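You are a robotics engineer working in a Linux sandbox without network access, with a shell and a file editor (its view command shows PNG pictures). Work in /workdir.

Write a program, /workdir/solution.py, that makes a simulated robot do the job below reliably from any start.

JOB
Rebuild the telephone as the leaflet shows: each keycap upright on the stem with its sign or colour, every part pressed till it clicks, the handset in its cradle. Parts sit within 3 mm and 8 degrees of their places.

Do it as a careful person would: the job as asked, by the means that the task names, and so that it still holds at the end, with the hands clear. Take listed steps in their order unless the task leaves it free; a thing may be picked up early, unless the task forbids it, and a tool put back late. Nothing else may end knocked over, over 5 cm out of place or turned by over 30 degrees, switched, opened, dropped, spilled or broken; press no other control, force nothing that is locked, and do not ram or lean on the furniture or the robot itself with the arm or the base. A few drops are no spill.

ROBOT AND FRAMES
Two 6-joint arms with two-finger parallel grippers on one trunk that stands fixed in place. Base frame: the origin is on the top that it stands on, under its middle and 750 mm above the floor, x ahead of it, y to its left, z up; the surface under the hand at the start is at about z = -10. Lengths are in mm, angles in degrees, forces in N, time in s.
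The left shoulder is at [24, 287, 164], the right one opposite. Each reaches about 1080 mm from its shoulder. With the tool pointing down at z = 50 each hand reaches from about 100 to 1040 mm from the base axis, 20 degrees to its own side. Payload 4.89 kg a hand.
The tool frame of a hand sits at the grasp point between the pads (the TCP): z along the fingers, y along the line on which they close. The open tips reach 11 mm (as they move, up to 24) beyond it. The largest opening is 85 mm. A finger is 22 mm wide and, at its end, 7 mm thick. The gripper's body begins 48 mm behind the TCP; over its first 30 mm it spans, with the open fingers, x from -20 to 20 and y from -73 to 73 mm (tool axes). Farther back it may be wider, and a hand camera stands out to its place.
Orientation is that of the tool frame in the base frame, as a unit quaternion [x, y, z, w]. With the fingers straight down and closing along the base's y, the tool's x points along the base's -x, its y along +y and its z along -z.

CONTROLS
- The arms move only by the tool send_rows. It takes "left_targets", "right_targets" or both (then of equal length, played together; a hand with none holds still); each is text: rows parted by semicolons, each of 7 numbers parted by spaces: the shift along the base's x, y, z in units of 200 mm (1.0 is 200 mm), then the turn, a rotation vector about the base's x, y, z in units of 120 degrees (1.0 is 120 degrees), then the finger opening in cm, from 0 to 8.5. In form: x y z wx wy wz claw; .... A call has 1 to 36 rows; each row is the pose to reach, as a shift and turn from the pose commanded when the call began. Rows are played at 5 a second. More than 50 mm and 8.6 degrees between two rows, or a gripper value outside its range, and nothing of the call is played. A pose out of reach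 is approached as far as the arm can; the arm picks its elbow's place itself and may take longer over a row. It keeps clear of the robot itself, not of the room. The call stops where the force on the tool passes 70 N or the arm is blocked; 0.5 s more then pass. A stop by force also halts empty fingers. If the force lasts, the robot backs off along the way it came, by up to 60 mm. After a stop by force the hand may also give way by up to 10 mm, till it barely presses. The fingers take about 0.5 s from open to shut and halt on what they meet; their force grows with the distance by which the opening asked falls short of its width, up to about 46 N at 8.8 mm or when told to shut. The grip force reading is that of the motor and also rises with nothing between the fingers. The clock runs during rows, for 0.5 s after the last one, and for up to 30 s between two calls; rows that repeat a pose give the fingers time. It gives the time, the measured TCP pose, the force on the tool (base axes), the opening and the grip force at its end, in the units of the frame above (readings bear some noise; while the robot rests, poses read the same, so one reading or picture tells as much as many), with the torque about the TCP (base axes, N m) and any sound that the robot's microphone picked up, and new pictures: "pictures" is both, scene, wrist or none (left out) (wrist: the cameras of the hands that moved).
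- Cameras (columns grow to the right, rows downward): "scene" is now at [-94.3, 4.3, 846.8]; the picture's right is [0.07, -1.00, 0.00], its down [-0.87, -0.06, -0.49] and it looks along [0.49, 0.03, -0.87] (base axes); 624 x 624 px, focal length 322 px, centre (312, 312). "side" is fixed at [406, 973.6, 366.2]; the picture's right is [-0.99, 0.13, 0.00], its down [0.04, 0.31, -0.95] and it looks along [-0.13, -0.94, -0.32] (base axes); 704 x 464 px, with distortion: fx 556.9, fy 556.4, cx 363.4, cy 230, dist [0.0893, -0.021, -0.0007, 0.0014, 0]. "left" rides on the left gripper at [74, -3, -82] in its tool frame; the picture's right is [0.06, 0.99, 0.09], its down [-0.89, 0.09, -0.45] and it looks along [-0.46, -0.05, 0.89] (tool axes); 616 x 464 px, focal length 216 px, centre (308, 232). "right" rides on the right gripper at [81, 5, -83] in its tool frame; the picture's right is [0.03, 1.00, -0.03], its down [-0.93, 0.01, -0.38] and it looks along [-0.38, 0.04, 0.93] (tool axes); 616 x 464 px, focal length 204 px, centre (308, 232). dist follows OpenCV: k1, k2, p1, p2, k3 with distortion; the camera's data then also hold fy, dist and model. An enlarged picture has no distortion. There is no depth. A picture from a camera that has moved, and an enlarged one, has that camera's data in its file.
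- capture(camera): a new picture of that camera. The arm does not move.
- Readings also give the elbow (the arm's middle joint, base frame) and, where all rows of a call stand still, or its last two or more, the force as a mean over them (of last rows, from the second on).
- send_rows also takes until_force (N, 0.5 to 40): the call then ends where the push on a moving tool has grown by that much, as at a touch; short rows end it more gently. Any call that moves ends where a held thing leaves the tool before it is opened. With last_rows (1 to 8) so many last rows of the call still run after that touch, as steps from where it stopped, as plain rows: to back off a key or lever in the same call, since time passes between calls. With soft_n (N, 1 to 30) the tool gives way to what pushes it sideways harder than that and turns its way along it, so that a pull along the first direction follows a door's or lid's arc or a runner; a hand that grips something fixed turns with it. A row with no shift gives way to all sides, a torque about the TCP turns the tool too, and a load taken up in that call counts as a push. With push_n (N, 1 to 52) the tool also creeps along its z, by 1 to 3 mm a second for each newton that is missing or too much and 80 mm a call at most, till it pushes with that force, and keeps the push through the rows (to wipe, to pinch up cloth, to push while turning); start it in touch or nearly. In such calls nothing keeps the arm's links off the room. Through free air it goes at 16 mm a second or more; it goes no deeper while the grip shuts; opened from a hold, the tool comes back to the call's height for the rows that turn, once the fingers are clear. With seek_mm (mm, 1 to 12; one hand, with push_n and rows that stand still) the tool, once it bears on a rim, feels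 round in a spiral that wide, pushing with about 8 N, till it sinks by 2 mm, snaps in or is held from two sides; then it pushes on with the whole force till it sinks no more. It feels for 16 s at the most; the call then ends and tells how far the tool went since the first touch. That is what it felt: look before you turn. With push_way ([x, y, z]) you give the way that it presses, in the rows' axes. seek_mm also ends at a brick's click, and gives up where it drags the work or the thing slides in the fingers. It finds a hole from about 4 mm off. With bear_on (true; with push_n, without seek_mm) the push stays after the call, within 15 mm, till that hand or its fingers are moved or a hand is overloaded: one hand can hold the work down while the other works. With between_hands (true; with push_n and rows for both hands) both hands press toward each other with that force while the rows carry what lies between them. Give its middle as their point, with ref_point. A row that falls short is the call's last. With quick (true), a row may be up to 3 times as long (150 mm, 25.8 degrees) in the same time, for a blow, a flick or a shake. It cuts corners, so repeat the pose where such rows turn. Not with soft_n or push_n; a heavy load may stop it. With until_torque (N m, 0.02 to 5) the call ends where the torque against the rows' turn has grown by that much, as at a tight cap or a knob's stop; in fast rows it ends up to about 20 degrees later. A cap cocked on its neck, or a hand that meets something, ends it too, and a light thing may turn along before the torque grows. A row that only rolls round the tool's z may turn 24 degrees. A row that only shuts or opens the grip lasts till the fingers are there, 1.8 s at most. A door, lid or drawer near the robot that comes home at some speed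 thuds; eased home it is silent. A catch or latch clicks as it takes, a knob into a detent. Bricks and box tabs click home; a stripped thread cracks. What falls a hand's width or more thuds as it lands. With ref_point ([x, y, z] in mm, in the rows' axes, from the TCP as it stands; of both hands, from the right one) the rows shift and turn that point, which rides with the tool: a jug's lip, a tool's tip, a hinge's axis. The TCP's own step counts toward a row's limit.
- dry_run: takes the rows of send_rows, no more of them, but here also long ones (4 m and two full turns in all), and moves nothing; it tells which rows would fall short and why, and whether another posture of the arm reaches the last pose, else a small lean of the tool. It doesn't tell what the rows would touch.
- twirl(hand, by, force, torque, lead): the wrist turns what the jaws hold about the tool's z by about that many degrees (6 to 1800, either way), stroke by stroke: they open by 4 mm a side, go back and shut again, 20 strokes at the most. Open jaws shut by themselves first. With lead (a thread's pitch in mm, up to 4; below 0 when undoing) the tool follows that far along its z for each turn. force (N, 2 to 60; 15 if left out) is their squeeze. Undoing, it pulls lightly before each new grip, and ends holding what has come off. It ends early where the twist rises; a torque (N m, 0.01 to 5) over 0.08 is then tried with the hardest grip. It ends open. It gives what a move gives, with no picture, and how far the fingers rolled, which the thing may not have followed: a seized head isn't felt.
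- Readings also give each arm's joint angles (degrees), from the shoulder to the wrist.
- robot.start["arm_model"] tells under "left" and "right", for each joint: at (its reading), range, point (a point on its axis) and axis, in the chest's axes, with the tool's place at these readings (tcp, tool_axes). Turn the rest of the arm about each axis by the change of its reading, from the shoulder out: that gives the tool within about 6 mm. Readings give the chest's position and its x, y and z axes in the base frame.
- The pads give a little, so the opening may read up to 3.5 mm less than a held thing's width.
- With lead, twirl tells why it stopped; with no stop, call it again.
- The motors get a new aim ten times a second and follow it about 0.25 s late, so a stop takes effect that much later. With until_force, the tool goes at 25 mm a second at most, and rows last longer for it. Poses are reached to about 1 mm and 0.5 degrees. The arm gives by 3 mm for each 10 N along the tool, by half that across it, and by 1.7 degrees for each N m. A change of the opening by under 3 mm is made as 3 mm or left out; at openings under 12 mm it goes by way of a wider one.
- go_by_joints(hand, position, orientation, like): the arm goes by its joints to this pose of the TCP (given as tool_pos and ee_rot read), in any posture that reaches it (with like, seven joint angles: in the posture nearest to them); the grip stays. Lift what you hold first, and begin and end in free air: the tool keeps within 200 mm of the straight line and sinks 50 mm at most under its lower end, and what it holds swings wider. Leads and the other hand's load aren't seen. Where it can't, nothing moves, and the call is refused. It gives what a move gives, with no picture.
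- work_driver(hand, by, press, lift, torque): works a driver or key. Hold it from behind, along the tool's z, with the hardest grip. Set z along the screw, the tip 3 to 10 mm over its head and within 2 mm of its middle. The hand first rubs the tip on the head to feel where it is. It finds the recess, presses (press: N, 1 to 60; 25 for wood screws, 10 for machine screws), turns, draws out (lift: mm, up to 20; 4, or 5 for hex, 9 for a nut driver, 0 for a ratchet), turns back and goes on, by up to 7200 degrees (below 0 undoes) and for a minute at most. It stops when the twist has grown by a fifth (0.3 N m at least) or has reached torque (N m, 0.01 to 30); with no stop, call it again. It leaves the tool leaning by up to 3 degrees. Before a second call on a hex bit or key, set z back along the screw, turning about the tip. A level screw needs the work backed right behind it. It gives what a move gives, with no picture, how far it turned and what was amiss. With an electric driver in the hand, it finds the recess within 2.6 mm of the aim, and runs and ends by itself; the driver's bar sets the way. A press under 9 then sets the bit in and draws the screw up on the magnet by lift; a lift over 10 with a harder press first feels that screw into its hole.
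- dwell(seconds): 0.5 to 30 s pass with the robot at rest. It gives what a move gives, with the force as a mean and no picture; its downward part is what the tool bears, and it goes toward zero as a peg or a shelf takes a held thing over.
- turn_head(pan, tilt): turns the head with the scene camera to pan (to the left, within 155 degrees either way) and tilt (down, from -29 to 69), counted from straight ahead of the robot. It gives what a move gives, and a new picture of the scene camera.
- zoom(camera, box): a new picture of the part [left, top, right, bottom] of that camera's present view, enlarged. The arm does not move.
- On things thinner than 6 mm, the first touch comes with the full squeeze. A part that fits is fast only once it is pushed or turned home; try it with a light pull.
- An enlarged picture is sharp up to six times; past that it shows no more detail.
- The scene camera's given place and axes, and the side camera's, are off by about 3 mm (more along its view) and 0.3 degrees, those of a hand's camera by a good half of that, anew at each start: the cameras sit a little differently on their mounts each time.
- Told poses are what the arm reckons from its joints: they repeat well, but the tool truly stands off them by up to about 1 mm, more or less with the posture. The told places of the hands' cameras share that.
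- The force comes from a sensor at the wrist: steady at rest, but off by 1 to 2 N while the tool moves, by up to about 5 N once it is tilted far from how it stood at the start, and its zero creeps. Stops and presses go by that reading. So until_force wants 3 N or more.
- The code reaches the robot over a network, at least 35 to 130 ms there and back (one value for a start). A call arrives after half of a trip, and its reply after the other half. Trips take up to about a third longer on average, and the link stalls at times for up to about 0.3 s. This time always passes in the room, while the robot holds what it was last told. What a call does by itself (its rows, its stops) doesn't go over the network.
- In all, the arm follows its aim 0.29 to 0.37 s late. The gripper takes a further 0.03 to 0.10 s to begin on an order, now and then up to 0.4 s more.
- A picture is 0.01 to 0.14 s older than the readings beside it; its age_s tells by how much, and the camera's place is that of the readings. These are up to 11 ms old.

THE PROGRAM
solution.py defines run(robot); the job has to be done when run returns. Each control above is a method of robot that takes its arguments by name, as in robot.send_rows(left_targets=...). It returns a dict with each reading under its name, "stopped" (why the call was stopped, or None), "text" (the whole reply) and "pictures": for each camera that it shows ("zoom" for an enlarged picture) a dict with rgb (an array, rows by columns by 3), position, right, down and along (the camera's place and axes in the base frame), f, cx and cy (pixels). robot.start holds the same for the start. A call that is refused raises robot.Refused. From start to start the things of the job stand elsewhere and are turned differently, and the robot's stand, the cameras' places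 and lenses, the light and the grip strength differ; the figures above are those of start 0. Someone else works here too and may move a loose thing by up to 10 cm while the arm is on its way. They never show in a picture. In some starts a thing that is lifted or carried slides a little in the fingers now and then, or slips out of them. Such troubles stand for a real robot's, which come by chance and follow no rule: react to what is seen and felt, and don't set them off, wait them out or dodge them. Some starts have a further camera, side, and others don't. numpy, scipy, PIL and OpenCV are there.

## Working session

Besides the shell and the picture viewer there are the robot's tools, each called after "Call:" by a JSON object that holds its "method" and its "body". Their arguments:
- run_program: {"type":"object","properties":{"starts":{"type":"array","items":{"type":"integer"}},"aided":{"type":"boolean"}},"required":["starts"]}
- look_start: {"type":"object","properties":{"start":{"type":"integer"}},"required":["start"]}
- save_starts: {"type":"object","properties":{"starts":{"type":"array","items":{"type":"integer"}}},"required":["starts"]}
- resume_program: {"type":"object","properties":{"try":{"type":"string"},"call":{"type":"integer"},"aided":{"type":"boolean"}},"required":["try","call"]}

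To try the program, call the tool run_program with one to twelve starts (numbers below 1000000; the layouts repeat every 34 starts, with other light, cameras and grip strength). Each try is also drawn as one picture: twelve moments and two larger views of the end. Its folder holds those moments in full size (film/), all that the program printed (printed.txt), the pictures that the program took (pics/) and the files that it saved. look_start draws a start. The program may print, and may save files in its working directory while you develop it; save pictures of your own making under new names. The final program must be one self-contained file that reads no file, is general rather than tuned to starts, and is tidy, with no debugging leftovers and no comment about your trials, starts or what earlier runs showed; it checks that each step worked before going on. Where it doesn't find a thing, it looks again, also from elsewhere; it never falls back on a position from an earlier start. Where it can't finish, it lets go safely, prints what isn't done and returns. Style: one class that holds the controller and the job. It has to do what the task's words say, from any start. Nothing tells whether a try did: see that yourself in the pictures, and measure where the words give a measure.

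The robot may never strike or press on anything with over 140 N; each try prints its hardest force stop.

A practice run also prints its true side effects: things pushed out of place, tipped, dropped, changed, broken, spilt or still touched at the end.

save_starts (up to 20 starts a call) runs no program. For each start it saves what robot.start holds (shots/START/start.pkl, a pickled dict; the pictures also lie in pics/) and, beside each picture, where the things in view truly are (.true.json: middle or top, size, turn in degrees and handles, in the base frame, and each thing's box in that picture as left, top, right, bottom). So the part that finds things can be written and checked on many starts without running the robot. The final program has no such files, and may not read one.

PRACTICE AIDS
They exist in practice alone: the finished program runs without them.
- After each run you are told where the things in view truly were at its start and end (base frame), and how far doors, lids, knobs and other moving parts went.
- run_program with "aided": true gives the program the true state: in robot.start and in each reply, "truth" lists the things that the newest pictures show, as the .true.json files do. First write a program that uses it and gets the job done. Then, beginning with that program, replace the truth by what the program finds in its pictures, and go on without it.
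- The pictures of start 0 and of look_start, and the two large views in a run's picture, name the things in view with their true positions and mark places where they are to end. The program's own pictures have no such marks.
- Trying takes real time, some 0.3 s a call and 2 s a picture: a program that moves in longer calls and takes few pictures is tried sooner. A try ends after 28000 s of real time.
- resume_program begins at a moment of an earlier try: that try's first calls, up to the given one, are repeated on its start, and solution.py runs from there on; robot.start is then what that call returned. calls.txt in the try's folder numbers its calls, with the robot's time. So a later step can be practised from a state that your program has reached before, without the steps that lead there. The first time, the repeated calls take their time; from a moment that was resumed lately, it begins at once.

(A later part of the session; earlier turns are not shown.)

```bash
cd /workdir && sed -n 1,400p src/g_job.py
```

```text
# ---------------------------------------------------------------------------------- the job

CRUISE = 64  # height of the fingertips over the table on the way
GAPE = 9  # how much wider than a part the fingers open to take it
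RELEASE = 4  # and to let go of it
BERTH = 12  # room that is kept round a moving arm
PROUD = 3  # the most that a part stands over its seat before it clicks
REGRIP = 35  # cost of putting a part down to take it anew
PATIENCE = 8  # setbacks with one part before the job is given up
LEANS = range(-45, 61, 15)


class Rebuilder:
    """Holds the controller and the job.

    A step that did not work raises RuntimeError, or LookupError if the map has to be made anew.
    """

    def __init__(self, robot):
        self.robot = robot
        self.mishaps = LookupError, RuntimeError, ValueError, robot.Refused
        self.reading = dict(robot.start)
        self.sounds = ""
        self.hand = "left"
        self.aims = {hand: self.tool(hand) for hand in SIDES}
        self.openings = dict.fromkeys(SIDES, 85.0)
        self.cameras = {hand: view_of(robot.start["pictures"][hand]) for hand in SIDES}
        self.mounts = {hand: inverse(self.tool(hand)) @ self.cameras[hand].pose for hand in SIDES}
        self.corrections = {}
        self.table_tones = {}
        self.level = -5.0
        self.table = self.leaflet = self.phone = self.phone_home = self.scale = None
        self.pad_colours = self.parts = self.held = None
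        self.loose = {}
        self.seated = {}
        self.mirages = []
        self.bad_stances = []
        self.setbacks = Counter()
        self.map_in_doubt = True

    # ------------------------------------------------------------------------------ moving

    def tool(self, hand=None):
        hand = hand or self.hand
        turn = Rotation.from_quat(self.reading[f"{hand}_ee_rot"]).as_rotvec(degrees=True)
        return frame(self.reading[f"{hand}_tool_pos"], turn)

    @property
    def aim(self):
        return self.aims[self.hand]

    @property
    def width(self):
        return self.reading[f"{self.hand}_gripper_width"]

    @property
    def upward_force(self):
        return self.reading[f"{self.hand}_wrist_force"][2]

    @property
    def cruising_level(self):
        return self.level + CRUISE + (self.held.part.sag if self.held else 0)

    def height_over(self, pose):
        return self.tool()[2, 3] - pose[2, 3]

    def send(self, poses, opening=None, **options):
        """Play poses as rows.  Returns why they were stopped, or None."""
        if opening is not None:
            self.openings[self.hand] = opening
        far_round = max(gap(self.aim, pose)[1] for pose in poses) > 170
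        for chunk in itertools.batched(poses, 20 if far_round else 36):
            rows = [[*(pose - self.aim)[:3, 3] / 200, *turn_of(pose @ inverse(self.aim)) / 120,
                     self.openings[self.hand] / 10] for pose in chunk]
            text = ";".join(" ".join(f"{number:.5f}" for number in row) for row in rows)
            reply = self.robot.send_rows(**{f"{self.hand}_targets": text}, **options)
            self.reading.update(reply)
            self.sounds += f" {reply.get('heard') or ''}"
            self.aims[self.hand] = self.tool() if reply["stopped"] else chunk[-1]
            if self.held and self.width < 4:
                self.held = None
                raise LookupError("it has slipped out of the fingers")
            if reply["stopped"]:
                return reply["stopped"]
        return None

    def move(self, poses, opening=None):
        """Play poses on a way where nothing should stop the tool."""
        if stopped := self.send(poses, opening):
            raise RuntimeError(stopped)

    def go(self, poses, opening=None):
        """Move through free air, come to rest, and check that the tool has arrived."""
        self.move([*poses, poses[-1], poses[-1]], opening)
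        distance, angle = gap(self.tool(), self.aim)
        if distance > 3 or angle > 2:
            self.shun(self.aim)
            self.aims[self.hand] = self.tool()
            raise RuntimeError("the arm fell short")
        error = inverse(self.aim) @ self.tool()
        self.aims[self.hand] = self.aim @ frame(error[:3, 3] / 3, turn_of(error) / 3)

    def travel(self, goal, opening=None):
        """Go to a pose above the work, on a way that keeps clear of everything."""
        blocks = self.surroundings(self.hand) + [floor(self.cruising_level - 12 - BERTH)]
        carried = self.carried_balls(self.width if opening is None else opening)
        start, end = stances_of(self.hand, [self.aim, goal])
        chain = route(start, end, lambda way: clearance(self.hand, way, carried, blocks) - BERTH)
        if chain is None:
            self.shun(goal, whole_sector=True)
            raise RuntimeError("there is no free way")
        stances = np.vstack([sweep(self.hand, *leg) for leg in itertools.pairwise(chain)])
        self.go(poses_of(self.hand, stances), opening)

    def rise(self, height):
        self.move(line(self.aim, raised(self.aim, height), 25))

    def set_fingers(self, opening):
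        self.move([self.aim] * 2, opening)

    def park(self):
        """Stand the arm upright over its foot, out of the head camera's view."""
        if gap(self.aim, PARKED[self.hand])[0] > 5:
            self.travel(PARKED[self.hand], 20)

    def take_hand(self, hand):
        if hand != self.hand:
            self.park()
            self.hand = hand

    # ------------------------------------------------------------------------------ obstacles

    def carried_balls(self, opening):
        """The hand and what it holds, in the tool's frame."""
        if not self.held:
            return hand_balls(opening)
        spots = apply(inverse(self.held.grip), footprint(self.held.part))
        return np.vstack([hand_balls(opening), np.column_stack([spots, np.full(len(spots), 4)])])

    def surroundings(self, hand):
        """What stands tall round an arm: the rest of the robot, the leaflet and the walls."""
        other, = set(SIDES) - {hand}
        stance = stances_of(other, PARKED[other] if self.table else self.aims[other])
        upper, lower, tool, _ = arm_balls(other, stance, np.array(
            [(0.0, 0, -10, 60), (20, 0, -90, 100), (0, 0, -200, 70)]))
        blocks = robot_blocks() + [block(frame(ball[:3]), [(0, 0, 0)], ball[3] + 15)
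                                   for ball in (*upper[0], *lower[0, ::2], *tool[0])]
        if self.table:
            edge, width = self.table
            blocks += [block(edge, [(15, -2e3, 0), (2e3, 2e3, 2e3)], 0),
                       block(edge, [(-2e3, -width / 2 - 10, 0), (0, -2e3, 2e3)], 0)]
            edge, width = self.leaflet
            leaning = edge @ frame(turn=(0, 26, 0))
            blocks += [block(leaning, [(0, -width / 2, 0), (20, width / 2, 345)], 5),
                       block(edge, [(0, -width / 2, 0), (200, width / 2, 2)], 0)]
        return blocks

    def work_blocks(self, apart_from=None):
        """The table, the telephone and all parts but one."""
        blocks = [floor(self.level)]
        blocks += [block(self.phone, self.scale * solid, 1.5) for solid in (BODY, *RIMS)]
        placed = [(name, pose, 2.5) for name, pose in self.loose.items()]
        placed += [(name, self.phone @ seat, 0.3) for name, seat in self.seated.items()]
        return blocks + [block(pose, solid, margin) for name, pose, margin in placed
                         if self.parts[name] is not apart_from for solid in self.parts[name].solids]

    # ------------------------------------------------------------------------------ looking

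    def picture(self, camera, box):
        reply = self.robot.zoom(camera=camera, box=[float(side) for side in box])
        view = view_of(reply["pictures"]["zoom"])
        if camera in SIDES:
            view.pose = self.tool() @ self.mounts[camera]
            fingers = finger_balls(self.width)
            view.blinds = list(zip(apply(self.tool(), fingers[:, :3]), fingers[:, 3]))
        view.pose = view.pose @ self.corrections.get(camera, flat())
        return view

    def close_up(self, point, span):
        """The hand camera's picture of about this many mm round a point."""
        whole = self.cameras[self.hand]
        whole.pose = self.tool() @ self.mounts[self.hand]
        size = np.array(whole.rgb.shape[1::-1])
        half = size / 2 * np.clip(span * density_at(whole, point) / size[1], 1 / 6, 1)
        middle = np.clip(project(whole, point), half, size - half)
        return self.picture(self.hand, [*middle - half, *middle + half])

    def panorama(self, camera, factor, rows):
        """Enlarged pictures of some rows of a camera's view, joined into one."""
        size = np.tile(self.cameras[camera].rgb.shape[1::-1], 2) / factor
        tiles = [[self.picture(camera, size * (column, row, column + 1, row + 1))
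                  for column in range(factor)] for row in rows]
        view = tiles[0][0]
        view.rgb = np.vstack([np.hstack([tile.rgb for tile in row]) for row in tiles])
        return view

    def phone_mark(self):
        """The flat figure by which the telephone is measured, and the tone that sets it off."""
        if "face plate" in self.seated:
            return LABEL + self.seated["face plate"][:3, 3] / self.scale, LIGHTER
        return BOARD, GREENER

    def calibrate_hand_camera(self):
        """Look at the telephone from several sides, heights and leans, and make the views agree."""
        centre = apply(self.phone, self.scale * BOARD.mean(axis=0))
        blocks = self.surroundings(self.hand) + self.work_blocks()
        views, stops = [], []
        for roll, distance, lean in ((-80, 250, 0), (-80, 105, 0), (0, 115, -25), (80, 105, 0)):
            poses = vantages(centre, distance, [lean])
            stances = stances_of(self.hand, poses)
            cramped = np.maximum(10 - clearance(self.hand, stances, hand_balls(32), blocks), 0)
            costs = abs(stances[:, 5] - roll) + 100 * cramped + self.aversion(self.hand, stances)
            self.travel(poses[costs.argmin()], 32)
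            if not views:
                self.table_tones[self.hand] = table_tone(self.close_up(centre, np.inf), self.level)
            views.append(self.close_up(centre, 240))
            stops.append(self.aim)
        first, rough = not self.corrections, self.phone
        try:
            correction, self.phone, self.scale = calibrate(views, rough, self.scale, first)
        except self.mishaps:
            for pose in stops:
                self.shun(pose)
            raise
        self.corrections[self.hand] = correction
        if first:
            self.level = self.phone[2, 3] - self.scale * DECK_HEIGHT
            self.parts = catalogue(self.scale, self.pad_colours)
            self.calibrate_head_camera(rough)

    def calibrate_head_camera(self, rough_phone):
        """Shift the head camera, and what it has seen, until the telephone is where it shows it."""
        view = self.cameras["scene"]

        def seen_at(pose, z):
            return onto_level(view, project(view, pose[:3, 3]), z)[0]

        def amended(pose):
            return flat(*seen_at(pose, self.level) + shift, yaw_of(pose))

        shift = self.phone[:3, 3] - seen_at(rough_phone, self.phone[2, 3])
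        self.corrections["scene"] = frame(shift @ view.pose[:3, :3])
        self.loose = {name: amended(pose) for name, pose in self.loose.items()}
        self.leaflet = amended(self.leaflet[0]), self.leaflet[1]

    def track_phone(self, part):
        """Measure the telephone anew, by the mark that is nearest to a part's seat."""
        mark, contrast = self.phone_mark()
        mark = self.scale * (mark if part.stem is None else part.stem)
        view = self.close_up(apply(self.phone, mark.mean(axis=0)), 1.5 * norm(np.ptp(mark, axis=0)))
        if part.name in LETTERING:
            keys = [apply(self.phone @ seat, (0, 0, 6)) for seat in self.seated.values()]
            view.blinds += [(middle, 12) for middle in keys]
        if part.stem is None:
            pose, share = fit_outline(view, [mark], self.phone, contrast, (5, 3, 1.5, 1))
        else:
            pose = align(view, [mark], self.phone, LIGHTER, 6)
            pose, share = fit_outline(view, [mark], pose, LIGHTER, (0.8, 0.6), (0, 1), halo=1.5)
        if share < (0.52 if part.stem is None else 0.7):
            raise LookupError("the telephone is not where it was")
        self.phone = pose

    def survey(self):
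        """Map the table with the head camera; a hand's camera helps if it misses the telephone."""
        self.park()
        view = self.panorama("scene", 6, (1.5, 2.5, 3.5))
        chart = chart_of(view, table_tone(view, self.level), (380, 0, self.level), (1000, 1800))
        self.table = self.table or find_table(chart)
        self.leaflet = self.leaflet or find_leaflet(self.cropped(chart))
        second_looks = self.hand_charts([(310, y) for y in (0, -150, 150)], 250)
        for look in itertools.chain([self.cropped(chart)], second_looks):
            if found := find_phone(look, *self.phone_mark(), self.scale):
                break
        else:
            raise LookupError("the telephone is not in sight")
        self.phone, self.scale = found
        if not self.parts:
            self.pad_colours = read_pads(look.view, look.table, self.phone, self.scale)
            self.parts = catalogue(self.scale, self.pad_colours)
            self.phone_home = self.phone
        self.loose = self.find_parts(chart, self.mirages)

    def cropped(self, chart):
        """Leave only the table top in a map, without what the leaflet covers."""
        edge, width = self.table
        keep_within(chart, apply(edge, rectangle(850, width - 10, 0, -430)))
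        if self.leaflet:
            edge, width = self.leaflet
            face = apply(edge @ frame(turn=(0, -62, 0)), rectangle(365, width + 10, 0, 180))
            rays = (face - chart.eye) / np.minimum(face[:, 2:] - chart.eye[2], -30)
            keep_within(chart, chart.eye + rays * (self.level - chart.eye[2]), keep=False)
        return chart

    def find_parts(self, chart, refuted=()):
        """Poses of the loose parts that a map shows, unless two close looks have refuted them."""
        view, deck = chart.view, [block(self.phone, self.scale * BODY, 0)]

        def under(patch):
            on_deck = onto_level(view, project(view, patch.pose[:3, 3]), self.phone[2, 3] + 10)[0]
            top = on_deck if distance_to(deck, on_deck - (0, 0, 15)) < 0 else patch.pose[:3, 3]
            return flat(*top - (0, 0, 10), yaw_of(patch.pose))

        small = [(family, under(patch)) for family in CONTRASTS for patch in
                 patches(chart, family, 10, (70, 1300), bridged=3 if family == "neutral" else 5)
                 if patch.sides[0] < 45]
        large = [("face plate", under(patch)) for patch in
                 patches(chart, "neutral", 10, (400, 1700), bridged=7) if patch.sides[0] > 50]
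        large.append(("handset", match_shape(chart, self.parts["handset"])))
        readings = [examine(view, self.parts, family, pose, 8, tipped=pose[2, 3] < self.level + 10)
                    for family, pose in small]
        readings += [(name, *fit_large(view, self.parts[name], pose)) for name, pose in large]
        return {name: pose for name, pose, certainty in sorted(readings, key=lambda entry: entry[2])
                if certainty > SURE and name not in self.seated
                and sum(name == other and gap(pose, place)[0] < 6 for other, place in refuted) < 2}

    def hover(self, point, distance):
        """Bring a hand camera over a point of the table.  Returns whether one can get there."""
        poses, outlooks = vantages(point, distance, (10, 30), ahead=25), []
        low = self.work_blocks() if self.parts else []
        for hand in SIDES:
            tall, stances = self.surroundings(hand), stances_of(hand, poses)
            free = clearance(hand, stances, hand_balls(32), tall + low) > 5
            sight = distance_to(tall, (point + (poses @ self.mounts[hand])[:, :3, 3]) / 2)
            costs = self.effort(hand, stances) + self.aversion(hand, stances) - sight.clip(max=50)
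            outlooks += [(cost, hand, pose) for cost, pose in zip(costs[free], poses[free])]
        if outlooks:
            _, hand, pose = min(outlooks, key=lambda outlook: outlook[0])
            self.take_hand(hand)
            self.travel(pose, 32)
        return bool(outlooks)

    def hand_charts(self, places, distance):
        """Maps of one place after the other, as a hand camera shows them."""
        for point in np.array([(x, y, self.level) for x, y in places]):
            if self.hover(point, distance):
                view = self.panorama(self.hand, 3, (0, 1))
                if self.hand not in self.table_tones:
                    self.table_tones[self.hand] = table_tone(view, self.level)
                yield self.cropped(chart_of(view, self.table_tones[self.hand], point, (480, 480)))

    def search(self, part):
        """Find a part that has tipped over, or that something hides from the head camera."""
        edge, width = self.leaflet
        places = [(80, 0), (190, -570), (190, 570), (10, 90), (10, -90)]
        places += [apply(edge, (40, side * (width / 2 + 50), 0))[:2] for side in (-1, 1)]
        places += itertools.product((220, 440), (-400, -130, 130, 400))
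        charts = self.hand_charts(places, 150)
        self.stand_up(part)
        while part.name not in self.loose:
            if not (chart := next(charts, None)):
                self.mirages.clear()
                raise LookupError("it is nowhere to be seen")
            for name, pose in self.find_parts(chart).items():
                known = any(gap(pose, other)[0] < 10 for other in self.loose.values())
                if not (known and self.parts[name].pitch):
                    self.loose[name] = pose
            self.stand_up(part)

    def measure(self, part):
        """Look closely where a part should be and correct the map.  Returns what lies there."""
        guess = self.loose.pop(part.name)
        view = self.close_up(apply(guess, (0, 0, part.height)), 1.2 * np.ptp(footprint(part)) + 28)
        if part.colour == "dark":
            name, pose, certainty = part.name, *fit_large(view, part, guess)
        else:
            name, pose, certainty = examine(view, self.parts, FAMILIES[part.colour], guess, 14,
                                            tipped=part.pitch > 0)
        if certainty < SURE:
            self.mirages.append((part.name, guess))
            return None
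        if name in self.loose and {name, part.name} <= set(LETTERING):
            self.loose[part.name] = self.loose[name]
        self.loose[name] = pose
        return name

    def seen_grip(self):
        """The tool's pose on the held part, as its lettering or label shows it."""
        part, pose = self.held.part, self.tool() @ inverse(self.held.grip)
        top, certainty = apply(pose, (0, 0, part.height)), 1.0
        if part.name in LETTERING:
            yaws = np.arange(-2, 2.1, 0.5)
            (certainty, pose), = match_sign(self.close_up(top, 0), [part], pose, 4, yaws, 5)
        elif part.name == "face plate":
            pose, certainty = fit_label(self.close_up(top, 100), pose, self.scale, (4, 1.5, 0.8))
        if certainty < 0.65:
            raise RuntimeError("it has slid in the fingers")
        return inverse(pose) @ self.tool()

    # ------------------------------------------------------------------------------ choosing grips

    def effort(self, hand, stances):
        """Roughly the seconds it takes to bring a hand to these stances."""
        return duration(stances, stances_of(hand, self.aims[hand])) + 8 * (hand != self.hand)

    def shun(self, pose, whole_sector=False):
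        """Note a tool pose at which a step did not work, so that another is tried next."""
        cost, weights = (100, (0.4, 0, 0, 0, 0, 0)) if whole_sector else (20, (1, 1, 0, 1, 1, 1))
        self.bad_stances.append((self.hand, stances_of(self.hand, pose), cost, weights))
```

```bash
cd /workdir && sed -n 400,749p src/g_job.py
```

```text
    def aversion(self, hand, stances):
        """A cost for the stances above, at or below those that are shunned."""
        return sum(cost * (duration((stances - bad) * weights, 0) < 0.35)
                   for owner, bad, cost, weights in self.bad_stances if owner == hand)

    def hindrance(self, hand, poses, opening, part=None, lift=raised):
        """A cost for each tool pose: nothing in the open, infinite where the hand does not fit."""
        stances, carried = stances_of(hand, poses), hand_balls(opening)
        way_in = stances_of(hand, [lift(poses, height) for height in (0, CRUISE / 2, CRUISE)])
        room = clearance(hand, way_in, carried, self.surroundings(hand)).reshape(3, -1).min(axis=0)
        fits = (room > -5) & (clearance(hand, stances, carried, self.work_blocks(part)) > 0)
        tightness = np.interp(room, (-5, 0, 4, 20), (250, 80, 16, 0))
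        return np.where(fits, tightness + self.aversion(hand, stances), np.inf)

    def best_grip(self, part, pose):
        """The handiest grip on a part.  A direct one reaches its seat, or can roll a tipped one."""
        best, lift = SimpleNamespace(cost=np.inf, direct=False), raised if part.sag else backed
        for (reluctance, yaws, width, shift), hand in itertools.product(part.grips, SIDES):
            if best.cost < reluctance:
                break
            yaws, leans = np.array(list(itertools.product(yaws, LEANS))).T
            grips = np.array([grip_pose(part.hold, *angles, shift) for angles in zip(yaws, leans)])
            taking = stances_of(hand, pose @ grips)
            costs = (reluctance + self.effort(hand, taking)
                     + self.hindrance(hand, pose @ grips, width + GAPE, part, lift))
            if part.pitch:
                onward = np.zeros((1, len(grips)))
                direct = ((yaws % 180 == 0) & np.isin(leans - np.copysign(90, leans), LEANS)
                          & ((grips[:, 0, 2] < 0) | (part.pitch == 180)))
                costs += np.where(direct, 0, REGRIP + 0.8 * abs(leans))
            else:
                goals = np.array([self.phone @ seat @ grips for seat in part.seats])
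                onward = self.hindrance(hand, goals, width + RELEASE, part).reshape(len(goals), -1)
                onward += duration(taking, stances_of(hand, goals).reshape(len(goals), -1, 6))
                least = onward.min(axis=0)
                direct = (least < REGRIP) & (abs(leans) <= 30) & (reluctance < MAKESHIFT)
                costs += np.where(direct, least, REGRIP) + 0.8 * abs(leans)
            index = costs.argmin()
            if costs[index] < best.cost:
                best = SimpleNamespace(
                    part=part, hand=hand, grip=grips[index], width=width, lift=lift,
                    cost=costs[index], play=1.8 if reluctance < MAKESHIFT else width / 2,
                    direct=direct[index], seat=part.seats[onward[:, index].argmin()])
        return best

    # ------------------------------------------------------------------------------ handling

    def choose(self, part):
        """The grip to take on a loose part, and the pose from which the hand goes down to it."""
        pose = self.loose[part.name] = self.resting(self.loose[part.name])
        choice = self.best_grip(part, pose)
        if choice.cost == np.inf:
            raise RuntimeError("no hand can get at it")
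        return choice, choice.lift(pose @ choice.grip, CRUISE)

    def approach(self, part):
        """Bring a hand over a part and measure it from there.  Returns the grip to take."""
        seen = None
        for _ in range(8):
            if part.name not in self.loose:
                self.search(part)
            choice, above = self.choose(part)
            distance, angle = gap(above, self.aim)
            if seen == part.name and choice.hand == self.hand and distance < 25 and angle < 12:
                return choice
            self.take_hand(choice.hand)
            self.travel(above, choice.width + GAPE)
            if not (seen := self.measure(part)):
                self.shun(above)
                raise LookupError("it is not where it was")
        raise LookupError("it cannot be made out")

    def resting(self, pose):
        """The same pose at the height of the table or of the deck, whichever is nearer."""
        drops = pose[2, 3] - np.array([self.level, self.phone[2, 3]])
        return raised(pose, -min(drops, key=abs))

    def pick(self, choice):
        """Close the fingers on a part, measure it between them and lift it."""
        part = choice.part
        goal = self.loose[part.name] @ choice.grip
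        above, near = (choice.lift(goal, height) for height in (45, part.height + 3))
        self.go(line(self.aim, above) + line(above, near, 16), choice.width + GAPE)
        if self.send(line(self.aim, goal, 5) + [goal], until_force=8):
            self.shun(goal)
            raise LookupError("the fingers came down on something")
        self.set_fingers(0)
        if abs(self.width - choice.width) > choice.play:
            self.shun(goal)
            self.set_fingers(choice.width + GAPE)
            raise LookupError("the fingers did not close on it squarely")
        self.held, choice.width = choice, self.width
        del self.loose[part.name]
        choice.grip = choice.grip @ frame((inverse(goal) @ self.tool())[:3, 3] * (1, 0, 1))
        if choice.direct:
            choice.grip = self.seen_grip()
        self.lift()

    def room(self, poses, blocks=()):
        """The least room round the arm and the part that it holds, over these tool poses."""
        return clearance(self.hand, stances_of(self.hand, poses), self.carried_balls(self.width),
                         [*self.surroundings(self.hand), *blocks]).min()

    def lift(self):
        """Raise the held part, after the least shift that brings it out from under the robot."""
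        heights = np.linspace(15, CRUISE + self.held.part.sag, 8)

        def cost(start):
            sideways = self.room(line(self.aim, start, 15), self.work_blocks()[1:])
            upward = self.room([self.held.lift(start, height) for height in heights])
            return gap(start, self.aim)[0] / 10 + max(-sideways, 0) + max(8 - upward, 0)

        if cost(self.aim) > 2:
            shifts = np.vstack([circle(radius, 1.5, 12) for radius in np.geomspace(10, 160, 9)])
            start = min((flat(*shift) @ self.aim for shift in [(0, 0, 0), *shifts]), key=cost)
            self.move(line(self.aim, start, 10))
        self.move(line(self.aim, self.held.lift(self.aim, heights[-1]), 25))

    def press(self, force):
        """Push down until a click or this force, then ease off.  Returns whether it clicked."""
        zero = self.upward_force - STIFFNESS * self.height_over(self.aim)
        for _ in range(4):
            missing = force - (self.upward_force - zero)
            if "snap" in self.sounds or missing < 4:
                break
            self.send(line(self.aim, raised(self.aim, -missing / STIFFNESS), 3))
        self.send(line(self.aim, raised(self.aim, self.height_over(self.aim) - 0.5)))
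        return "snap" in self.sounds

    def let_go(self):
        self.held = None
        self.set_fingers(self.width + RELEASE)

    def insert(self):
        """Carry the held part to its seat, push it home and let go."""
        part, seat, grip = self.held.part, self.held.seat, self.held.grip
        height = CRUISE + part.sag - self.scale * DECK_HEIGHT
        aside = flat(*-part.aside * grip[:2, 0])
        self.travel(raised(self.phone @ seat @ aside @ grip, height))
        if gap(self.seen_grip(), grip)[0] > 0.8 or abs(self.width - self.held.width) > 1.2:
            raise RuntimeError("it has slid in the fingers")
        self.track_phone(part)
        goal = self.phone @ seat @ grip
        if part.aside:
            self.travel(raised(goal, height))
        self.sounds = ""
        if self.slip_on(goal, height - 8) and part.clicks and self.press(30):
            self.seated[part.name] = seat
        elif not (0.4 if part.clicks else -2) < self.height_over(goal) < PROUD:
            self.shun(goal)
            raise LookupError("it does not slip onto its seat")
        self.let_go()
        self.rise(max(height, part.height + 15))
        if "pop" in self.sounds:
            self.seated.pop(part.name, None)
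        if part.name not in self.seated:
            self.press_from_above(part, seat)

    def slip_on(self, goal, height):
        """Lower the held part with a light push; while it hangs up, try a little to each side."""
        depth = 1 if self.held.part.clicks else -3
        for offset in [(0, 0, 0), *circle(1, 0, 6)[[0, 2, 4, 1, 3, 5]]]:
            above, lowest = (flat(*offset) @ raised(goal, z) for z in (height, depth))
            self.send(line(self.aim, above) + line(above, lowest, 5), until_force=5)
            if self.height_over(goal) > 15:
                return False
            if self.height_over(goal) < PROUD or self.press(17) or self.height_over(goal) < PROUD:
                return True
            self.rise(4)
            height = self.height_over(goal)
        return False

    def press_from_above(self, part, seat):
        """Feel with shut fingers that a part lies on its seat, and press harder than a grip can."""
        poses = self.phone @ seat @ [grip_pose(part.height, yaw, 0) for yaw in range(0, 360, 90)]
        costs = (self.hindrance(self.hand, poses, 0, part)
                 + self.effort(self.hand, stances_of(self.hand, poses)))
        goal = poses[costs.argmin()]
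        self.travel(raised(goal, 25), 0)
        self.sounds = ""
        self.send(line(self.aim, raised(goal, -5), 4), until_force=6)
        offset = abs(self.height_over(goal))
        if not (offset < 4 and self.press(56) if part.clicks else offset < 2):
            raise LookupError("it is not home")
        self.seated[part.name] = seat
        self.rise(25)

    def lay_down(self):
        """Lower what the hand holds until it touches, and let go."""
        if self.held:
            depth = (self.aim @ inverse(self.held.grip))[2, 3] - self.level + 1
            self.send(line(self.aim, raised(self.aim, -depth), 3),
                      until_force=12 if self.held.part.sag else 5)
            self.let_go()
            self.rise(CRUISE)

    def set_down(self):
        """Put the held part on a free place of the table, where it is handy to take again."""
        part, grip, opening = self.held.part, self.held.grip, self.held.width + GAPE
        places = np.array([flat(x, y, self.level, yaw) for x in range(140, 560, 30)
                           for y in range(-510, 511, 30) for yaw in range(0, 360, 45)])
        blocks = self.surroundings(self.hand) + self.work_blocks(part)[1:]
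        blocks += [block(self.phone_home, self.scale * BODY, 0),
                   block(self.phone, self.scale * BODY, 90 * self.map_in_doubt)]
        stances = stances_of(self.hand, places @ grip)
        places = places[(self.effort(self.hand, stances) + abs(stances[:, 4]) / 20).argsort()]

        def is_free(place):
            way_down = [raised(place @ grip, z) for z in range(0, CRUISE + part.sag, 20)]
            return (distance_to(blocks, apply(place, footprint(part))).min() > 22
                    and self.hindrance(self.hand, place @ grip, opening, part)[0] < 10
                    and self.room(way_down) > 8)

        handy = (place for place in filter(is_free, places) if self.best_grip(part, place).direct)
        place = next(itertools.chain(handy, filter(is_free, places)), None)
        if place is None:
            raise RuntimeError("there is no room to put it down")
        self.travel(raised(place @ grip, CRUISE + part.sag))
        self.loose[part.name] = place
        self.lay_down()

    def stand_up(self, part):
        """Roll what may be this part, tipped over, by quarter turns until it stands upright."""
        handled = False
        for _ in range(8):
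            form = next((name for name in reversed(self.loose) if name in part.forms), None)
            if part.name in self.loose or not form or not self.hover(self.loose[form][:3, 3], 150):
                return
            seen = self.measure(self.parts[form])
            if handled and not seen:
                raise LookupError("it has rolled away")
            if seen in part.forms:
                choice, above = self.choose(self.parts[seen])
                self.take_hand(choice.hand)
                self.travel(above, choice.width + GAPE)
                self.pick(choice)
                if choice.direct:
                    choice.grip = rolled(choice.part, choice.grip)
                self.set_down()
                handled = True

    def slide_phone_home(self):
        """Take the telephone by a rim of its cradle, and slide it off what it may stand on."""
        grips = np.array([frame(self.scale * rim[:4].mean(axis=0)) @ grip_pose(3, yaw, 0)
                          for rim in RIMS for yaw in range(0, 360, 90)])
        home = raised(self.phone_home, (self.phone - self.phone_home)[2, 3])
        starts, ends = self.phone @ grips, home @ grips
        costs = {hand: self.hindrance(hand, starts, 78) + self.hindrance(hand, ends, 78)
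                 + duration(stances_of(hand, starts), stances_of(hand, ends)) for hand in SIDES}
        hand = min(SIDES, key=lambda hand: costs[hand].min())
        if costs[hand].min() == np.inf:
            return
        self.take_hand(hand)
        self.travel(raised(starts[costs[hand].argmin()], 40), 78)
        self.map_in_doubt = True
        self.send(line(self.aim, raised(self.aim, -62), 5), until_force=6)
        self.rise(8)
        self.set_fingers(40)
        if self.width > 46:
            self.move(line(self.aim, home @ inverse(self.phone) @ self.aim, 6))
        self.set_fingers(78)
        self.rise(50)

    def free_hand(self):
        """Undo an unfinished grip, lift the hand clear of the work, and put down what it holds."""
        short = self.cruising_level + FINGERTIP - self.aim[2, 3]
        if short > 0:
            if not self.held and self.width > self.openings[self.hand] + 0.7:
                self.let_go()
            self.rise(short + 5)
        if self.held:
            self.set_down()

    def take_stock(self):
        """Look at everything if in doubt, and calibrate what is not calibrated yet."""
        if "scene" not in self.cameras:
            self.clear_view()
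        if self.map_in_doubt:
            self.survey()
            self.map_in_doubt = False
        for hand in sorted(SIDES, key=lambda hand: -SIDES[hand] * self.phone[1, 3]):
            if hand not in self.corrections:
                self.take_hand(hand)
                self.calibrate_hand_camera()

    def mount(self, name):
        """Bring one part from wherever it lies to its seat."""
        for _ in range(3):
            self.pick(self.approach(self.parts[name]))
            if self.held.direct:
                return self.insert()
            self.set_down()
        raise RuntimeError("no grip on it reaches its seat")

    def clear_view(self):
        """Draw both hands back over the leaflet's top, stand the arms up and look down."""
        for self.hand in SIDES:
            x, _, z = self.aim[:3, 3]
            self.go(line(self.aim, flat(min(480 - x, 0), 0, max(400 - z, 0)) @ self.aim), 20)
        for self.hand in SIDES:
            self.park()
        self.cameras["scene"] = view_of(self.robot.turn_head(pan=0, tilt=66)["pictures"]["scene"])

    def next_part(self, names):
        """Of the parts of one step, the handiest; one that keeps failing has to wait."""
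        def cost(name):
            if name not in self.loose:
                return np.inf
            return self.best_grip(self.parts[name], self.resting(self.loose[name])).cost

        return min(names, key=lambda name: (self.setbacks[name] // 3, cost(name)))

    def work(self):
        """Mount the parts step by step, and take stock anew after each setback."""
        name = "telephone"
        for step in STEPS:
            while missing := [part for part in step if part not in self.seated]:
                try:
                    self.free_hand()
                    self.take_stock()
                    if self.setbacks[name] > 1 and gap(self.phone, self.phone_home)[0] > 40:
                        self.slide_phone_home()
                        self.take_stock()
                    name = self.next_part(missing)
                    self.mount(name)
                    self.bad_stances.clear()
                except self.mishaps as mishap:
                    print(f"{name}: {mishap}")
                    self.setbacks[name] += 1
                    self.map_in_doubt |= isinstance(mishap, LookupError) or self.setbacks[name] > 1
                    if self.setbacks[name] > PATIENCE:
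                        return
                    if self.setbacks[name] > 1:
                        self.shun(self.aim)

    def rebuild(self):
        """Do the job, leave both arms standing clear with empty hands, and report."""
        self.work()
        for action in (self.free_hand, self.lay_down, self.park):
            try:
                action()
            except self.mishaps as mishap:
                print(f"{self.hand} arm: {mishap}")
        missing = [name for step in STEPS for name in step if name not in self.seated]
        print(f"Not mounted: {', '.join(missing)}." if missing else "The telephone is rebuilt.")


def run(robot):
    Rebuilder(robot).rebuild()
```

```bash
cd /workdir && cat src/e_finding.py; cat src/c_parts.py
```

```text
# ---------------------------------------------------------------------------------- finding things

def table_tone(view, level):
    """The table's tone in this camera: it is the bluest large surface in front of the robot."""
    rgb = rectify(view, flat(300, 0, level), (400, 700), 0.25).reshape(-1, 3)
    seen = tones(rgb[rgb.max(axis=1) > 40])
    return np.median(seen[abs(seen[:, 0] - np.percentile(seen[:, 0], 25)) < 0.06], axis=0)


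def chart_of(view, table, centre, size):
    """A level map at 1 pixel per mm, with a mask for each family of colours."""
    rgb = rectify(view, flat(*centre), size, 1)
    seen = cv2.erode(np.uint8(rgb.any(axis=2)), np.ones((5, 5))) > 0
    tone = tones(cv2.GaussianBlur(rgb, (0, 0), 1)) - np.float32(table)
    coarse, ground = tone[4::8, 4::8], 0
    for dimmest in (0.9, 0.5, 0.35):
        bare = (norm(coarse[..., :2]) < 0.12) & (abs(coarse - ground)[..., 2] < dimmest)
        bare = cv2.erode(np.float32(bare), np.ones((3, 3)))
        ground = (cv2.GaussianBlur(coarse * bare[..., None], (0, 0), 7)
                  / (cv2.GaussianBlur(bare, (0, 0), 7)[..., None] + 1e-4))
    warmth, greenness, lightness = np.moveaxis(tone - cv2.resize(ground, size), 2, 0)
    rules = {"warm": warmth > 0.75, "green": greenness > 0.24, "blue": warmth < -0.33,
             "table": (np.hypot(warmth, greenness) < 0.11) & (lightness > -0.55),
             "other": warmth < 0, "dark": lightness < -0.3, "neutral": seen}
    family = np.argmax(list(rules.values()), axis=0)
    masks = {name: seen & (family == index) for index, name in enumerate(rules)}
    origin = np.array(centre) + ((1 - size[0]) / 2, (size[1] - 1) / 2, 0)
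    return SimpleNamespace(view=view, table=table, masks=masks, origin=origin, eye=view.pose[:3, 3])


def chart_points(chart, pixels, rise=0.0):
    """Base-frame points of map pixels that show something this far above the map's level."""
    points = chart.origin + np.reshape(pixels, (-1, 2)) @ np.array([[1, 0, 0], [0, -1, 0]])
    return points + (chart.eye - points) * rise / (chart.eye[2] - chart.origin[2])


def patches(chart, family, rise, areas, thinnest=5, bridged=5):
    """Patches of a colour family, largest first, each with the pose and sides of the rectangle
    round it.  The pose's x lies along the longer side."""
    mask = np.uint8(chart.masks[family])
    for operation, width in ((cv2.MORPH_CLOSE, bridged), (cv2.MORPH_OPEN, thinnest)):
        disc = cv2.getStructuringElement(cv2.MORPH_ELLIPSE, (width, width))
        mask = cv2.morphologyEx(mask, operation, disc)
    contours = cv2.findContours(mask, cv2.RETR_LIST, cv2.CHAIN_APPROX_NONE)[0]
    found = []
    for contour in sorted(contours, key=cv2.contourArea, reverse=True):
        if areas[0] < -cv2.contourArea(contour, oriented=True) < areas[1]:
            border = np.float32(chart_points(chart, contour, rise)[:, :2])
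            centre, sides, yaw = cv2.minAreaRect(border)
            pose = flat(*centre, chart.origin[2] + rise, yaw + 90 * (sides[1] > sides[0]))
            found.append(SimpleNamespace(pose=pose, sides=sorted(sides)[::-1], border=border))
    return found


def find_table(chart):
    """Pose of the middle of the table's far edge, with x pointing away, and the table's width."""
    border = patches(chart, "table", 0, (1e4, np.inf), 15)[0].border
    ahead = border[border[:, 0] > 240]
    yaws = np.arange(-25, 25, 0.25)
    across = [ahead @ flat(yaw=yaw)[:2, 1] for yaw in yaws]
    pose = flat(0, 0, chart.origin[2], yaws[np.ptp(across, axis=1).argmin()])
    along, across = (ahead @ pose[:2, :2]).T
    return pose @ flat(along.max(), (across.min() + across.max()) / 2), np.ptp(across)


def find_leaflet(chart):
    """Pose of the middle of the leaflet's lower edge, with x pointing behind it, and its width."""
    border = patches(chart, "neutral", 0, (2e3, np.inf), 3, 3)[0].border
    corners = cv2.approxPolyDP(cv2.convexHull(border), 10, True)[:, 0]
    sides = [(first, second) for first, second in zip(corners, np.roll(corners, 1, axis=0))
             if abs(first[1] - second[1]) > 200]
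    nearest = min(sides, key=lambda side: side[0][0] + side[1][0])
    right, left = sorted(nearest, key=lambda end: end[1])
    yaw = np.degrees(np.arctan2(right[0] - left[0], left[1] - right[1]))
    return flat(*(left + right) / 2, chart.origin[2], yaw), norm(left - right)


def find_phone(chart, mark, contrast, known_scale):
    """Pose and scale of the telephone, from the patch that looks most like its mark; or None."""
    sides, centre = np.ptp(mark, axis=0)[:2], mark.mean(axis=0)
    family, least_share = ("green", 0.35) if contrast is GREENER else ("neutral", 0.7)
    deck = np.array([(x, y, 0) for x in range(-125, 60, 20) for y in range(-90, 100, 20)])
    guesses = []
    rise = (known_scale or 1) * (DECK_HEIGHT + centre[2])
    for patch in patches(chart, family, rise, sides.prod() * np.array([0.4, 2.5]), bridged=7):
        scale = known_scale or patch.sides[0] / sides.max()
        for yaw in (0, 180) if sides[0] > sides[1] else (90, -90):
            pose = patch.pose @ flat(yaw=yaw) @ frame(-scale * centre)
            pose, share = fit_outline(chart.view, [scale * mark], pose, contrast, (6, 3, 1.5))
            columns, rows, _ = ((apply(pose, scale * deck) - chart.origin) * (1, -1, 0)).T
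            bare = ndimage.map_coordinates(chart.masks["table"], (rows, columns), order=0).mean()
            if bare < 0.1 and share > least_share and 0.85 < scale < 1.15:
                guesses.append((share - bare, pose, scale))
    return max(guesses, key=lambda guess: guess[0])[1:] if guesses else None


def keep_within(chart, corners, keep=True):
    """Blank the map outside (or inside) a convex figure."""
    inside = np.zeros(chart.masks["table"].shape, np.uint8)
    cv2.fillConvexPoly(inside, np.int32((corners - chart.origin)[:, :2] * (1, -1)), 1)
    for mask in chart.masks.values():
        mask &= inside == keep


def read_pads(view, table, phone, scale):
    """The colour round each stem of the coloured row."""
    polls = []
    for pad in PADS:
        patch = rectify(view, phone @ frame(scale * np.array(pad)), (14 * scale, 10 * scale), 3)
        hues = (tones(patch) - table).reshape(-1, 1, 3)[..., :2]
        polls.append(Counter(np.take(list(HUES), norm(hues - list(HUES.values())).argmin(axis=1))))
    return max(itertools.permutations(WORDS),
               key=lambda colours: sum(votes[colour] for votes, colour in zip(polls, colours)))


def strokes(rgb, density, light):
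    """How far thin light (or dark) strokes stand out in any shade, and the ground behind them."""
    grey = cv2.GaussianBlur(rgb[..., :3 if light else 2].mean(axis=2), (0, 0), 0.6) + 4
    ground = cv2.morphologyEx(grey, cv2.MORPH_OPEN if light else cv2.MORPH_CLOSE,
                              np.ones((int(2.4 * density) * 2 + 1,) * 2))
    return abs(grey / ground - 1), ground


def match_sign(view, keys, pose, reach, yaws, density):
    """For each key, the best correlation of its lettering near a pose, and the key's pose there."""
    scale, height = keys[0].scale, keys[0].height
    blur = np.hypot(0.45 / density_at(view, pose[:3, 3]), 0.65 / density)
    stamps = [cv2.resize(cv2.GaussianBlur(LETTERING[key.name], (0, 0), 5 * blur), None,
                         fx=density / 5, fy=density / 5, interpolation=cv2.INTER_AREA)
              for key in keys]
    lights = [key.colour not in ("neutral", "yellow") for key in keys]
    margin = int(reach * density)
    size = (np.array(stamps[0].shape[::-1]) + 2 * margin) * scale / density
    best = [(-1.0, pose)] * len(keys)
    for yaw in yaws:
        top = rectify(view, pose @ flat(0, 0, height, yaw), size, density / scale)
        inks = {light: strokes(top, density, light)[0] for light in set(lights)}
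        for index, (stamp, light) in enumerate(zip(stamps, lights)):
            score, place = summit(cv2.matchTemplate(inks[light], stamp, cv2.TM_CCOEFF_NORMED))
            if score > best[index][0]:
                down, right = (place - margin) * scale / density
                best[index] = score, pose @ flat(yaw=yaw) @ flat(right, -down)
    return best


def summit(scores):
    """Height and place of a table's maximum, between its entries."""
    inner = scores[1:-1, 1:-1]
    row, column = np.add(np.unravel_index(inner.argmax(), inner.shape), 1)
    lines = np.array([scores[row - 1:row + 2, column], scores[row, column - 1:column + 2]])
    slope = (lines[:, 2] - lines[:, 0]) / 2
    offset = np.clip(slope / np.maximum(lines @ (-1, 2, -1), 1e-6), -0.5, 0.5)
    return scores[row, column] + slope @ offset / 2, offset + (row, column)


def upper_face(view, part, pose, size, density):
    """The middle of a part's top, rectified to the part's nominal size."""
    size = np.multiply(size, part.scale)
    return rectify(view, raised(pose, part.height), size, density / part.scale)


def blotchiness(view, key, pose):
    """How far the ground round a key's lettering is from one evenly lit face."""
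    top = upper_face(view, key, pose, (14.4, 10.4), 2.5)
    ink, ground = strokes(top, 2.5, key.colour not in ("neutral", "yellow"))
    slopes = np.column_stack([np.ones(ground.size), *np.indices(ground.shape).reshape(2, -1)])
    lightness = np.log(ground).ravel()
    even = slopes @ np.linalg.lstsq(slopes, lightness)[0]
    return np.std(lightness - even) + max(0.3 - ink.max(), 0)


def is_inverted(view, key, pose):
    """Whether a 0 or a # stands on its head: upright, they reach a little farther down than up."""
    ink, _ = strokes(upper_face(view, key, pose, (9, 10.4), 20), 20, False)
    rows = np.clip(2 * ink / (np.percentile(ink, 92) + 1e-3) - 0.5, 1e-6, 1).sum(axis=1)
    depths = (np.arange(len(rows)) - ndimage.center_of_mass(rows)) / 84
    return rows @ (depths ** 5 - depths ** 3) < 0


def read_key(view, keys, pose, reach):
    """Which of these keys stands upright near a pose: its name, its pose and the certainty."""
    rough = sorted(zip(keys, match_sign(view, keys, pose, reach, range(0, 360, 10), 2.5)),
                   key=lambda match: -match[1][0])
    readings = []
    for key, (_, rough_pose) in rough[:3]:
        down, right = np.subtract(ndimage.center_of_mass(LETTERING[key.name]), (25.5, 35.5)) / 5
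        pivot = flat(right * key.scale, -down * key.scale)
        for turn in range(0, 360, 72 if key.name == "*" else 180):
            place = rough_pose @ pivot @ flat(yaw=turn) @ inverse(pivot)
            (_, place), = match_sign(view, [key], place, 1.2, range(-6, 7, 2), 5)
            (score, place), = match_sign(view, [key], place, 0.6, np.arange(-1, 1.1, 0.5), 5)
            score -= 2 * max(blotchiness(view, key, place) - 0.04, 0)
            score -= 0.03 * (key.name in "0#" and is_inverted(view, key, place))
            readings.append((key.name, place, score))
    return max(readings, key=lambda reading: reading[2])


def fit_label(view, pose, scale, reaches):
    """The face plate's pose from the white label on its bar."""
    return fit_outline(view, [scale * LABEL], pose, LIGHTER, reaches)


def fit_plate(view, plate, pose):
    """The face plate's label tells where it lies, and its rim which way round."""
    pose = align(view, [plate.scale * LABEL], pose, LIGHTER, 20)
    pose, share = fit_label(view, pose, plate.scale, (3, 1.5, 0.8))
    return [(turned, share * fit_outline(view, plate.solids, turned, BLACKER, (3, 3))[1])
            for turned in (pose, pose @ flat(yaw=180))]


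def fit_handset(view, handset, pose):
    """The handset's outline, sought close to a guess and farther off."""
    pose, _ = fit_outline(view, handset.solids, pose, BLACKER, (12, 12, 6, 6, 3))
    guesses = [align(view, handset.solids, pose, BLACKER, reach) for reach in (6, 30)]
    return [fit_outline(view, handset.solids, guess, BLACKER, (3, 3)) for guess in guesses]


def fit_large(view, part, pose):
    """Pose of the face plate or the handset near a guess, and the certainty."""
    fits = (fit_handset if part.name == "handset" else fit_plate)(view, part, pose)
    pose, share = max(fits, key=lambda fit: fit[1])
    return pose, share ** 0.4


def fit_blank(view, part, pose):
    """Pose of a small part that shows no lettering, near a guess of its place; and the certainty.

    Its upper face has to be plain, or to show the dark socket if it lies on its top.
    """
    contrast, fits = CONTRASTS[FAMILIES[part.colour]], []
    for yaw in range(0, 360 if part.pitch == 90 else 180, 30):
        guess = pose @ flat(yaw=yaw)
        fit, share = fit_outline(view, part.solids, guess, contrast, (12, 6, 6, 3, 3))
        if share > 0.4:
            fit = align(view, part.solids, fit, contrast, 6)
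            fit, share = fit_outline(view, part.solids, fit, contrast, (1.5, 1.1), halo=1.5)
        fits.append((fit, share))
    pose, share = max(fits, key=lambda fit: fit[1])
    if part.name == "knob":
        pose = flat(*pose[:3, 3])
    face = upper_face(view, part, pose, (7, 12), 2)
    shade = np.ptp(np.percentile(np.log(face.max(axis=2) + 4), (8, 65)))
    amiss = 0.5 - shade if part.pitch == 180 else shade - 0.2
    return pose, share ** 0.5 - max(amiss, 0) - 0.03 * bool(part.pitch)


def examine(view, parts, family, pose, reach, tipped):
    """Name, pose and certainty of the small part of this colour family near a pose."""
    alike = [part for part in parts.values() if FAMILIES.get(part.colour) == family]
    readings = [read_key(view, [part for part in alike if part.name in LETTERING], pose, reach)]
    if readings[0][2] < SURE:
        readings += [(part.name, *fit_blank(view, part, pose)) for part in alike
                     if part.name not in LETTERING and (tipped or not part.pitch)]
    return max(readings, key=lambda reading: reading[2])


def match_shape(chart, part):
    """Rough pose of a large dark part: where its outline is dark within and bare table without."""
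    dark, bare = (cv2.resize(np.float32(chart.masks[colour]), None, fx=0.25, fy=0.25,
                             interpolation=cv2.INTER_AREA) for colour in ("dark", "table"))
    best, place = -1.0, None
    for yaw in range(0, 180, 6):
        shape = np.zeros((61, 61), np.float32)
        for solid in part.solids:
            corners = apply(flat(yaw=yaw), solid)[:, :2] * (4, -4) + 480
            cv2.fillConvexPoly(shape, cv2.convexHull(np.int32(corners)), 1, shift=4)
        ring = cv2.dilate(shape, np.ones((9, 9))) - cv2.dilate(shape, np.ones((5, 5)))
        within, without = (
            cv2.filter2D(mask, -1, kernel / kernel.sum(), borderType=cv2.BORDER_CONSTANT)
            for mask, kernel in ((dark, shape), (bare, ring)))
        score, (row, column) = summit(within ** 4 * without)
        if score > best:
            x, y, _ = chart_points(chart, (4 * column + 1.5, 4 * row + 1.5), 0.6 * part.height)[0]
            best, place = score, flat(x, y, chart.origin[2], yaw)
    return place


def calibrate(views, phone, scale, first):
    """Make several views of the circuit board agree; only the first camera sets scale and height.

    Returns the correction of the camera's pose, the telephone's pose and the scale.
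    """
    board, found, pose = [scale * BOARD], [], phone
    for view in views:
        pose, _ = fit_outline(view, board, pose, GREENER, (12, 12, 6), (0, 1, 2, 5))
        leaning, share = fit_outline(view, board, pose, GREENER, (3, 1.5, 1), range(6))
        if share < 0.7:
            raise LookupError("the telephone is not where it was")
        found.append(find_edges(view, board, leaning, GREENER, 1))
    spread = [2, 2, 2, 0.15, 0.15, 0.15, 20, 20, 5] + ([20, 5] if first else [0.02, 0.005])

    def unpack(x):
        return frame(x[:3], x[3:6]), nudge(phone, (0, 1, 5, 2), x[6:10]), scale * (1 + x[10] / 100)

    def misses(x):
        fix, place, size = unpack(x)
        fixed = [SimpleNamespace(lens=view.lens, pose=view.pose @ fix) for view in views]
        return np.concatenate([x / spread] + [edge_misses(view, edges, place, size / scale)
                                              for view, edges in zip(fixed, found)])

    solution = least_squares(misses, np.zeros(11), loss="soft_l1")
    if np.percentile(abs(solution.fun), 90) > 3:
        raise RuntimeError("the views of the telephone disagree")
    return unpack(solution.x)


# ---------------------------------------------------------------------------------- the telephone
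# Nominal shapes; the common scale is measured at the start.  The telephone's frame lies on its
# deck at the stem of key 2, with x along a row of keys and y toward the coloured row.  A part's
# frame lies under its middle and is turned like the telephone's when the part is seated.

DECK_HEIGHT = 32
BODY = np.vstack([rectangle(210, 215, z, -37, 2) for z in (-DECK_HEIGHT, 0)])
RIMS = [np.vstack([rectangle(56, 56, z, -109, y) for z in (0, 8)]) for y in (-70, 74)]
BOARD = rectangle(120.4, 171.9, 0, 0, -8.25)
LABEL = rectangle(66.3, 10.4, 17.1)
HOOK_STEM = np.vstack([rectangle(8, 5, 0), rectangle(8, 5, 4.8), rectangle(6, 3, 6)])
SHAFT = np.vstack([circle(4, 0), circle(4, 5), circle(3, 6)])
PADS = [(x, 60, 0) for x in (-42, -14, 14, 42)]
WORDS = {"red": "HELP", "blue": "DESK", "green": "MAID", "yellow": "FOOD"}
DIGITS = "123456789*0#"
STEPS = [list(WORDS.values()), list(DIGITS[:6]), list(DIGITS[6:]), ["face plate"],
         ["knob", "hook cap"], ["handset"]]

# Warmth and greenness of the pads, counted from the table's own.
HUES = {"red": (1.15, -0.4), "blue": (-0.75, 0), "green": (0.13, 0.5), "yellow": (1.55, 0.45),
        "neutral": (0.3, 0)}
FAMILIES = {"red": "warm", "yellow": "warm", "orange": "warm", "blue": "blue", "green": "green",
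            "neutral": "neutral"}
CONTRASTS = {"warm": WARMER, "blue": -WARMER, "green": GREENER, "neutral": WARMER}

# Pitch and yaw that lay a small part on another face.
FACES = {"side": (90, 90), "end": (90, 0), "top": (180, 90)}

# Grips of this reluctance only serve to fetch a part out of a tight spot.
MAKESHIFT = 70


def square_grips(reluctance, yaws, width):
    """Grips on two opposite faces: in their middle or, less gladly, off it."""
    return [(reluctance + extra, yaws, width, shift)
            for shift, extra in ((0, 0), (4, 30), (8, MAKESHIFT))]


def box_grips(sides, reluctances):
    """Grips on a box: on its ends, on its sides or, at need, across its corners."""
    slant = np.degrees(np.arctan2(*sides))
    askew = [yaw for yaw in range(0, 180, 15) if yaw % 90]
    return [*square_grips(reluctances[0], [90], sides[0]),
            *square_grips(reluctances[1], [0], sides[1]),
            (MAKESHIFT, [-slant, slant], np.hypot(*sides), 0),
            (MAKESHIFT + 30, askew, np.hypot(*sides), 3)]


def catalogue(scale, pad_colours):
    """Every part by its name, and the forms in which the small ones can lie tipped over.

    grips: (reluctance, yaws of the hand on it, width between the fingers, shift off the middle)
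    hold: height of the fingertips on it
    turns: yaws at which it fits its seat
    stem: what it is pushed onto, if its seat is to be measured by that
    aside: how far it has to be drawn back for the hand's camera to see its seat
    sag: how much lower it may hang if it turns in the fingers
    forms: names of its tipped forms
    pitch: how far a form is tipped toward its x
    """
    parts = {}

    def add(name, colour, solids, grips, seat=(0, 0), turns=(0,), hold=4.5, stem=None, aside=0,
            sag=0, forms=(), pitch=0):
        grips = [(reluctance, [*yaws, *np.add(yaws, 180)], scale * width, scale * either)
                 for reluctance, yaws, width, shift in grips for either in {shift, -shift}]
        parts[name] = SimpleNamespace(
            name=name, colour=colour, scale=scale, solids=[scale * solid for solid in solids],
            height=scale * np.vstack(solids)[:, 2].max(), hold=scale * hold, grips=sorted(grips),
            seats=[flat(scale * seat[0], scale * seat[1], 0, turn) for turn in turns],
            stem=None if stem is None else stem + (*seat, 0), aside=aside, sag=sag, forms=forms,
            pitch=pitch, clicks=name != "handset")

    def add_forms(kind, colour, solid):
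        for face, (pitch, yaw) in FACES.items():
            points = apply(frame(turn=(0, pitch, 0)) @ flat(yaw=yaw), solid)
            size = np.ptp(points, axis=0)
            points -= points.min(axis=0) + size * (0.5, 0.5, 0)
            add(f"{kind} on its {face}", colour, [points], box_grips(size[:2], (20, 0)),
                pitch=pitch)
        return [f"{kind} on its {face}" for face in FACES]

    def add_cap(name, kind, colour, sides, reluctances, seat, **traits):
        add(name, colour, [cap(*sides)], box_grips(sides, reluctances), seat,
            forms=add_forms(kind, colour, cap(*sides)), **traits)

    for colour, pad in zip(pad_colours, PADS):
        add_cap(WORDS[colour], f"{FAMILIES[colour]} key", colour, (18, 14), (20, 0), pad)
    for index, sign in enumerate(DIGITS):
        row, column = divmod(index, 3)
        add_cap(sign, "ivory key", "neutral", (18, 14), (0, 20), (32 * (column - 1), -25.5 * row))
    sheet = np.vstack([rectangle(120.4, 171.6, z, 0, -38.6) for z in (0, 3)])
    add("face plate", "dark", [sheet, rounded(80, 16, 0, 17, 2)],
        [*square_grips(0, [0], 16), (MAKESHIFT + 10, [0], 16, 28)], (0, 30),
        hold=7, aside=80, sag=55)
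    knob = np.vstack([circle(9, 0), circle(9, 10.8), circle(5, 13.8)])
    add("knob", "orange", [knob], square_grips(0, range(0, 180, 30), 18), (0, 93.2),
        range(0, 360, 45), stem=SHAFT, aside=20, forms=add_forms("knob", "orange", knob))
    add_cap("hook cap", "hook cap", "neutral", (26, 16), (4, 0), (-109, 2), turns=(90, 270),
            stem=HOOK_STEM, aside=20)
    ends = [rounded(43, 43, 0, 30, 7, y) for y in (-72, 72)]
    outer_grips = [(MAKESHIFT + shift, [90], width, shift)
                   for width, shift in ((32, 20), (32, 34), (43, 66))]
    add("handset", "dark", ends + [rounded(30.5, 154, 19, 34.3, 7)],
        square_grips(0, [90], 32) + outer_grips, (-109, 2), (0, 180), hold=17, aside=50, sag=60)
    return parts


def footprint(part):
    """Points all over the ground that a part covers."""
    corners = np.vstack(part.solids)
    xs, ys = (np.linspace(low, high, int((high - low) / 20) + 2)
              for low, high in zip(corners.min(axis=0)[:2], corners.max(axis=0)))
    return np.array([(x, y, 0) for x in xs for y in ys])
```

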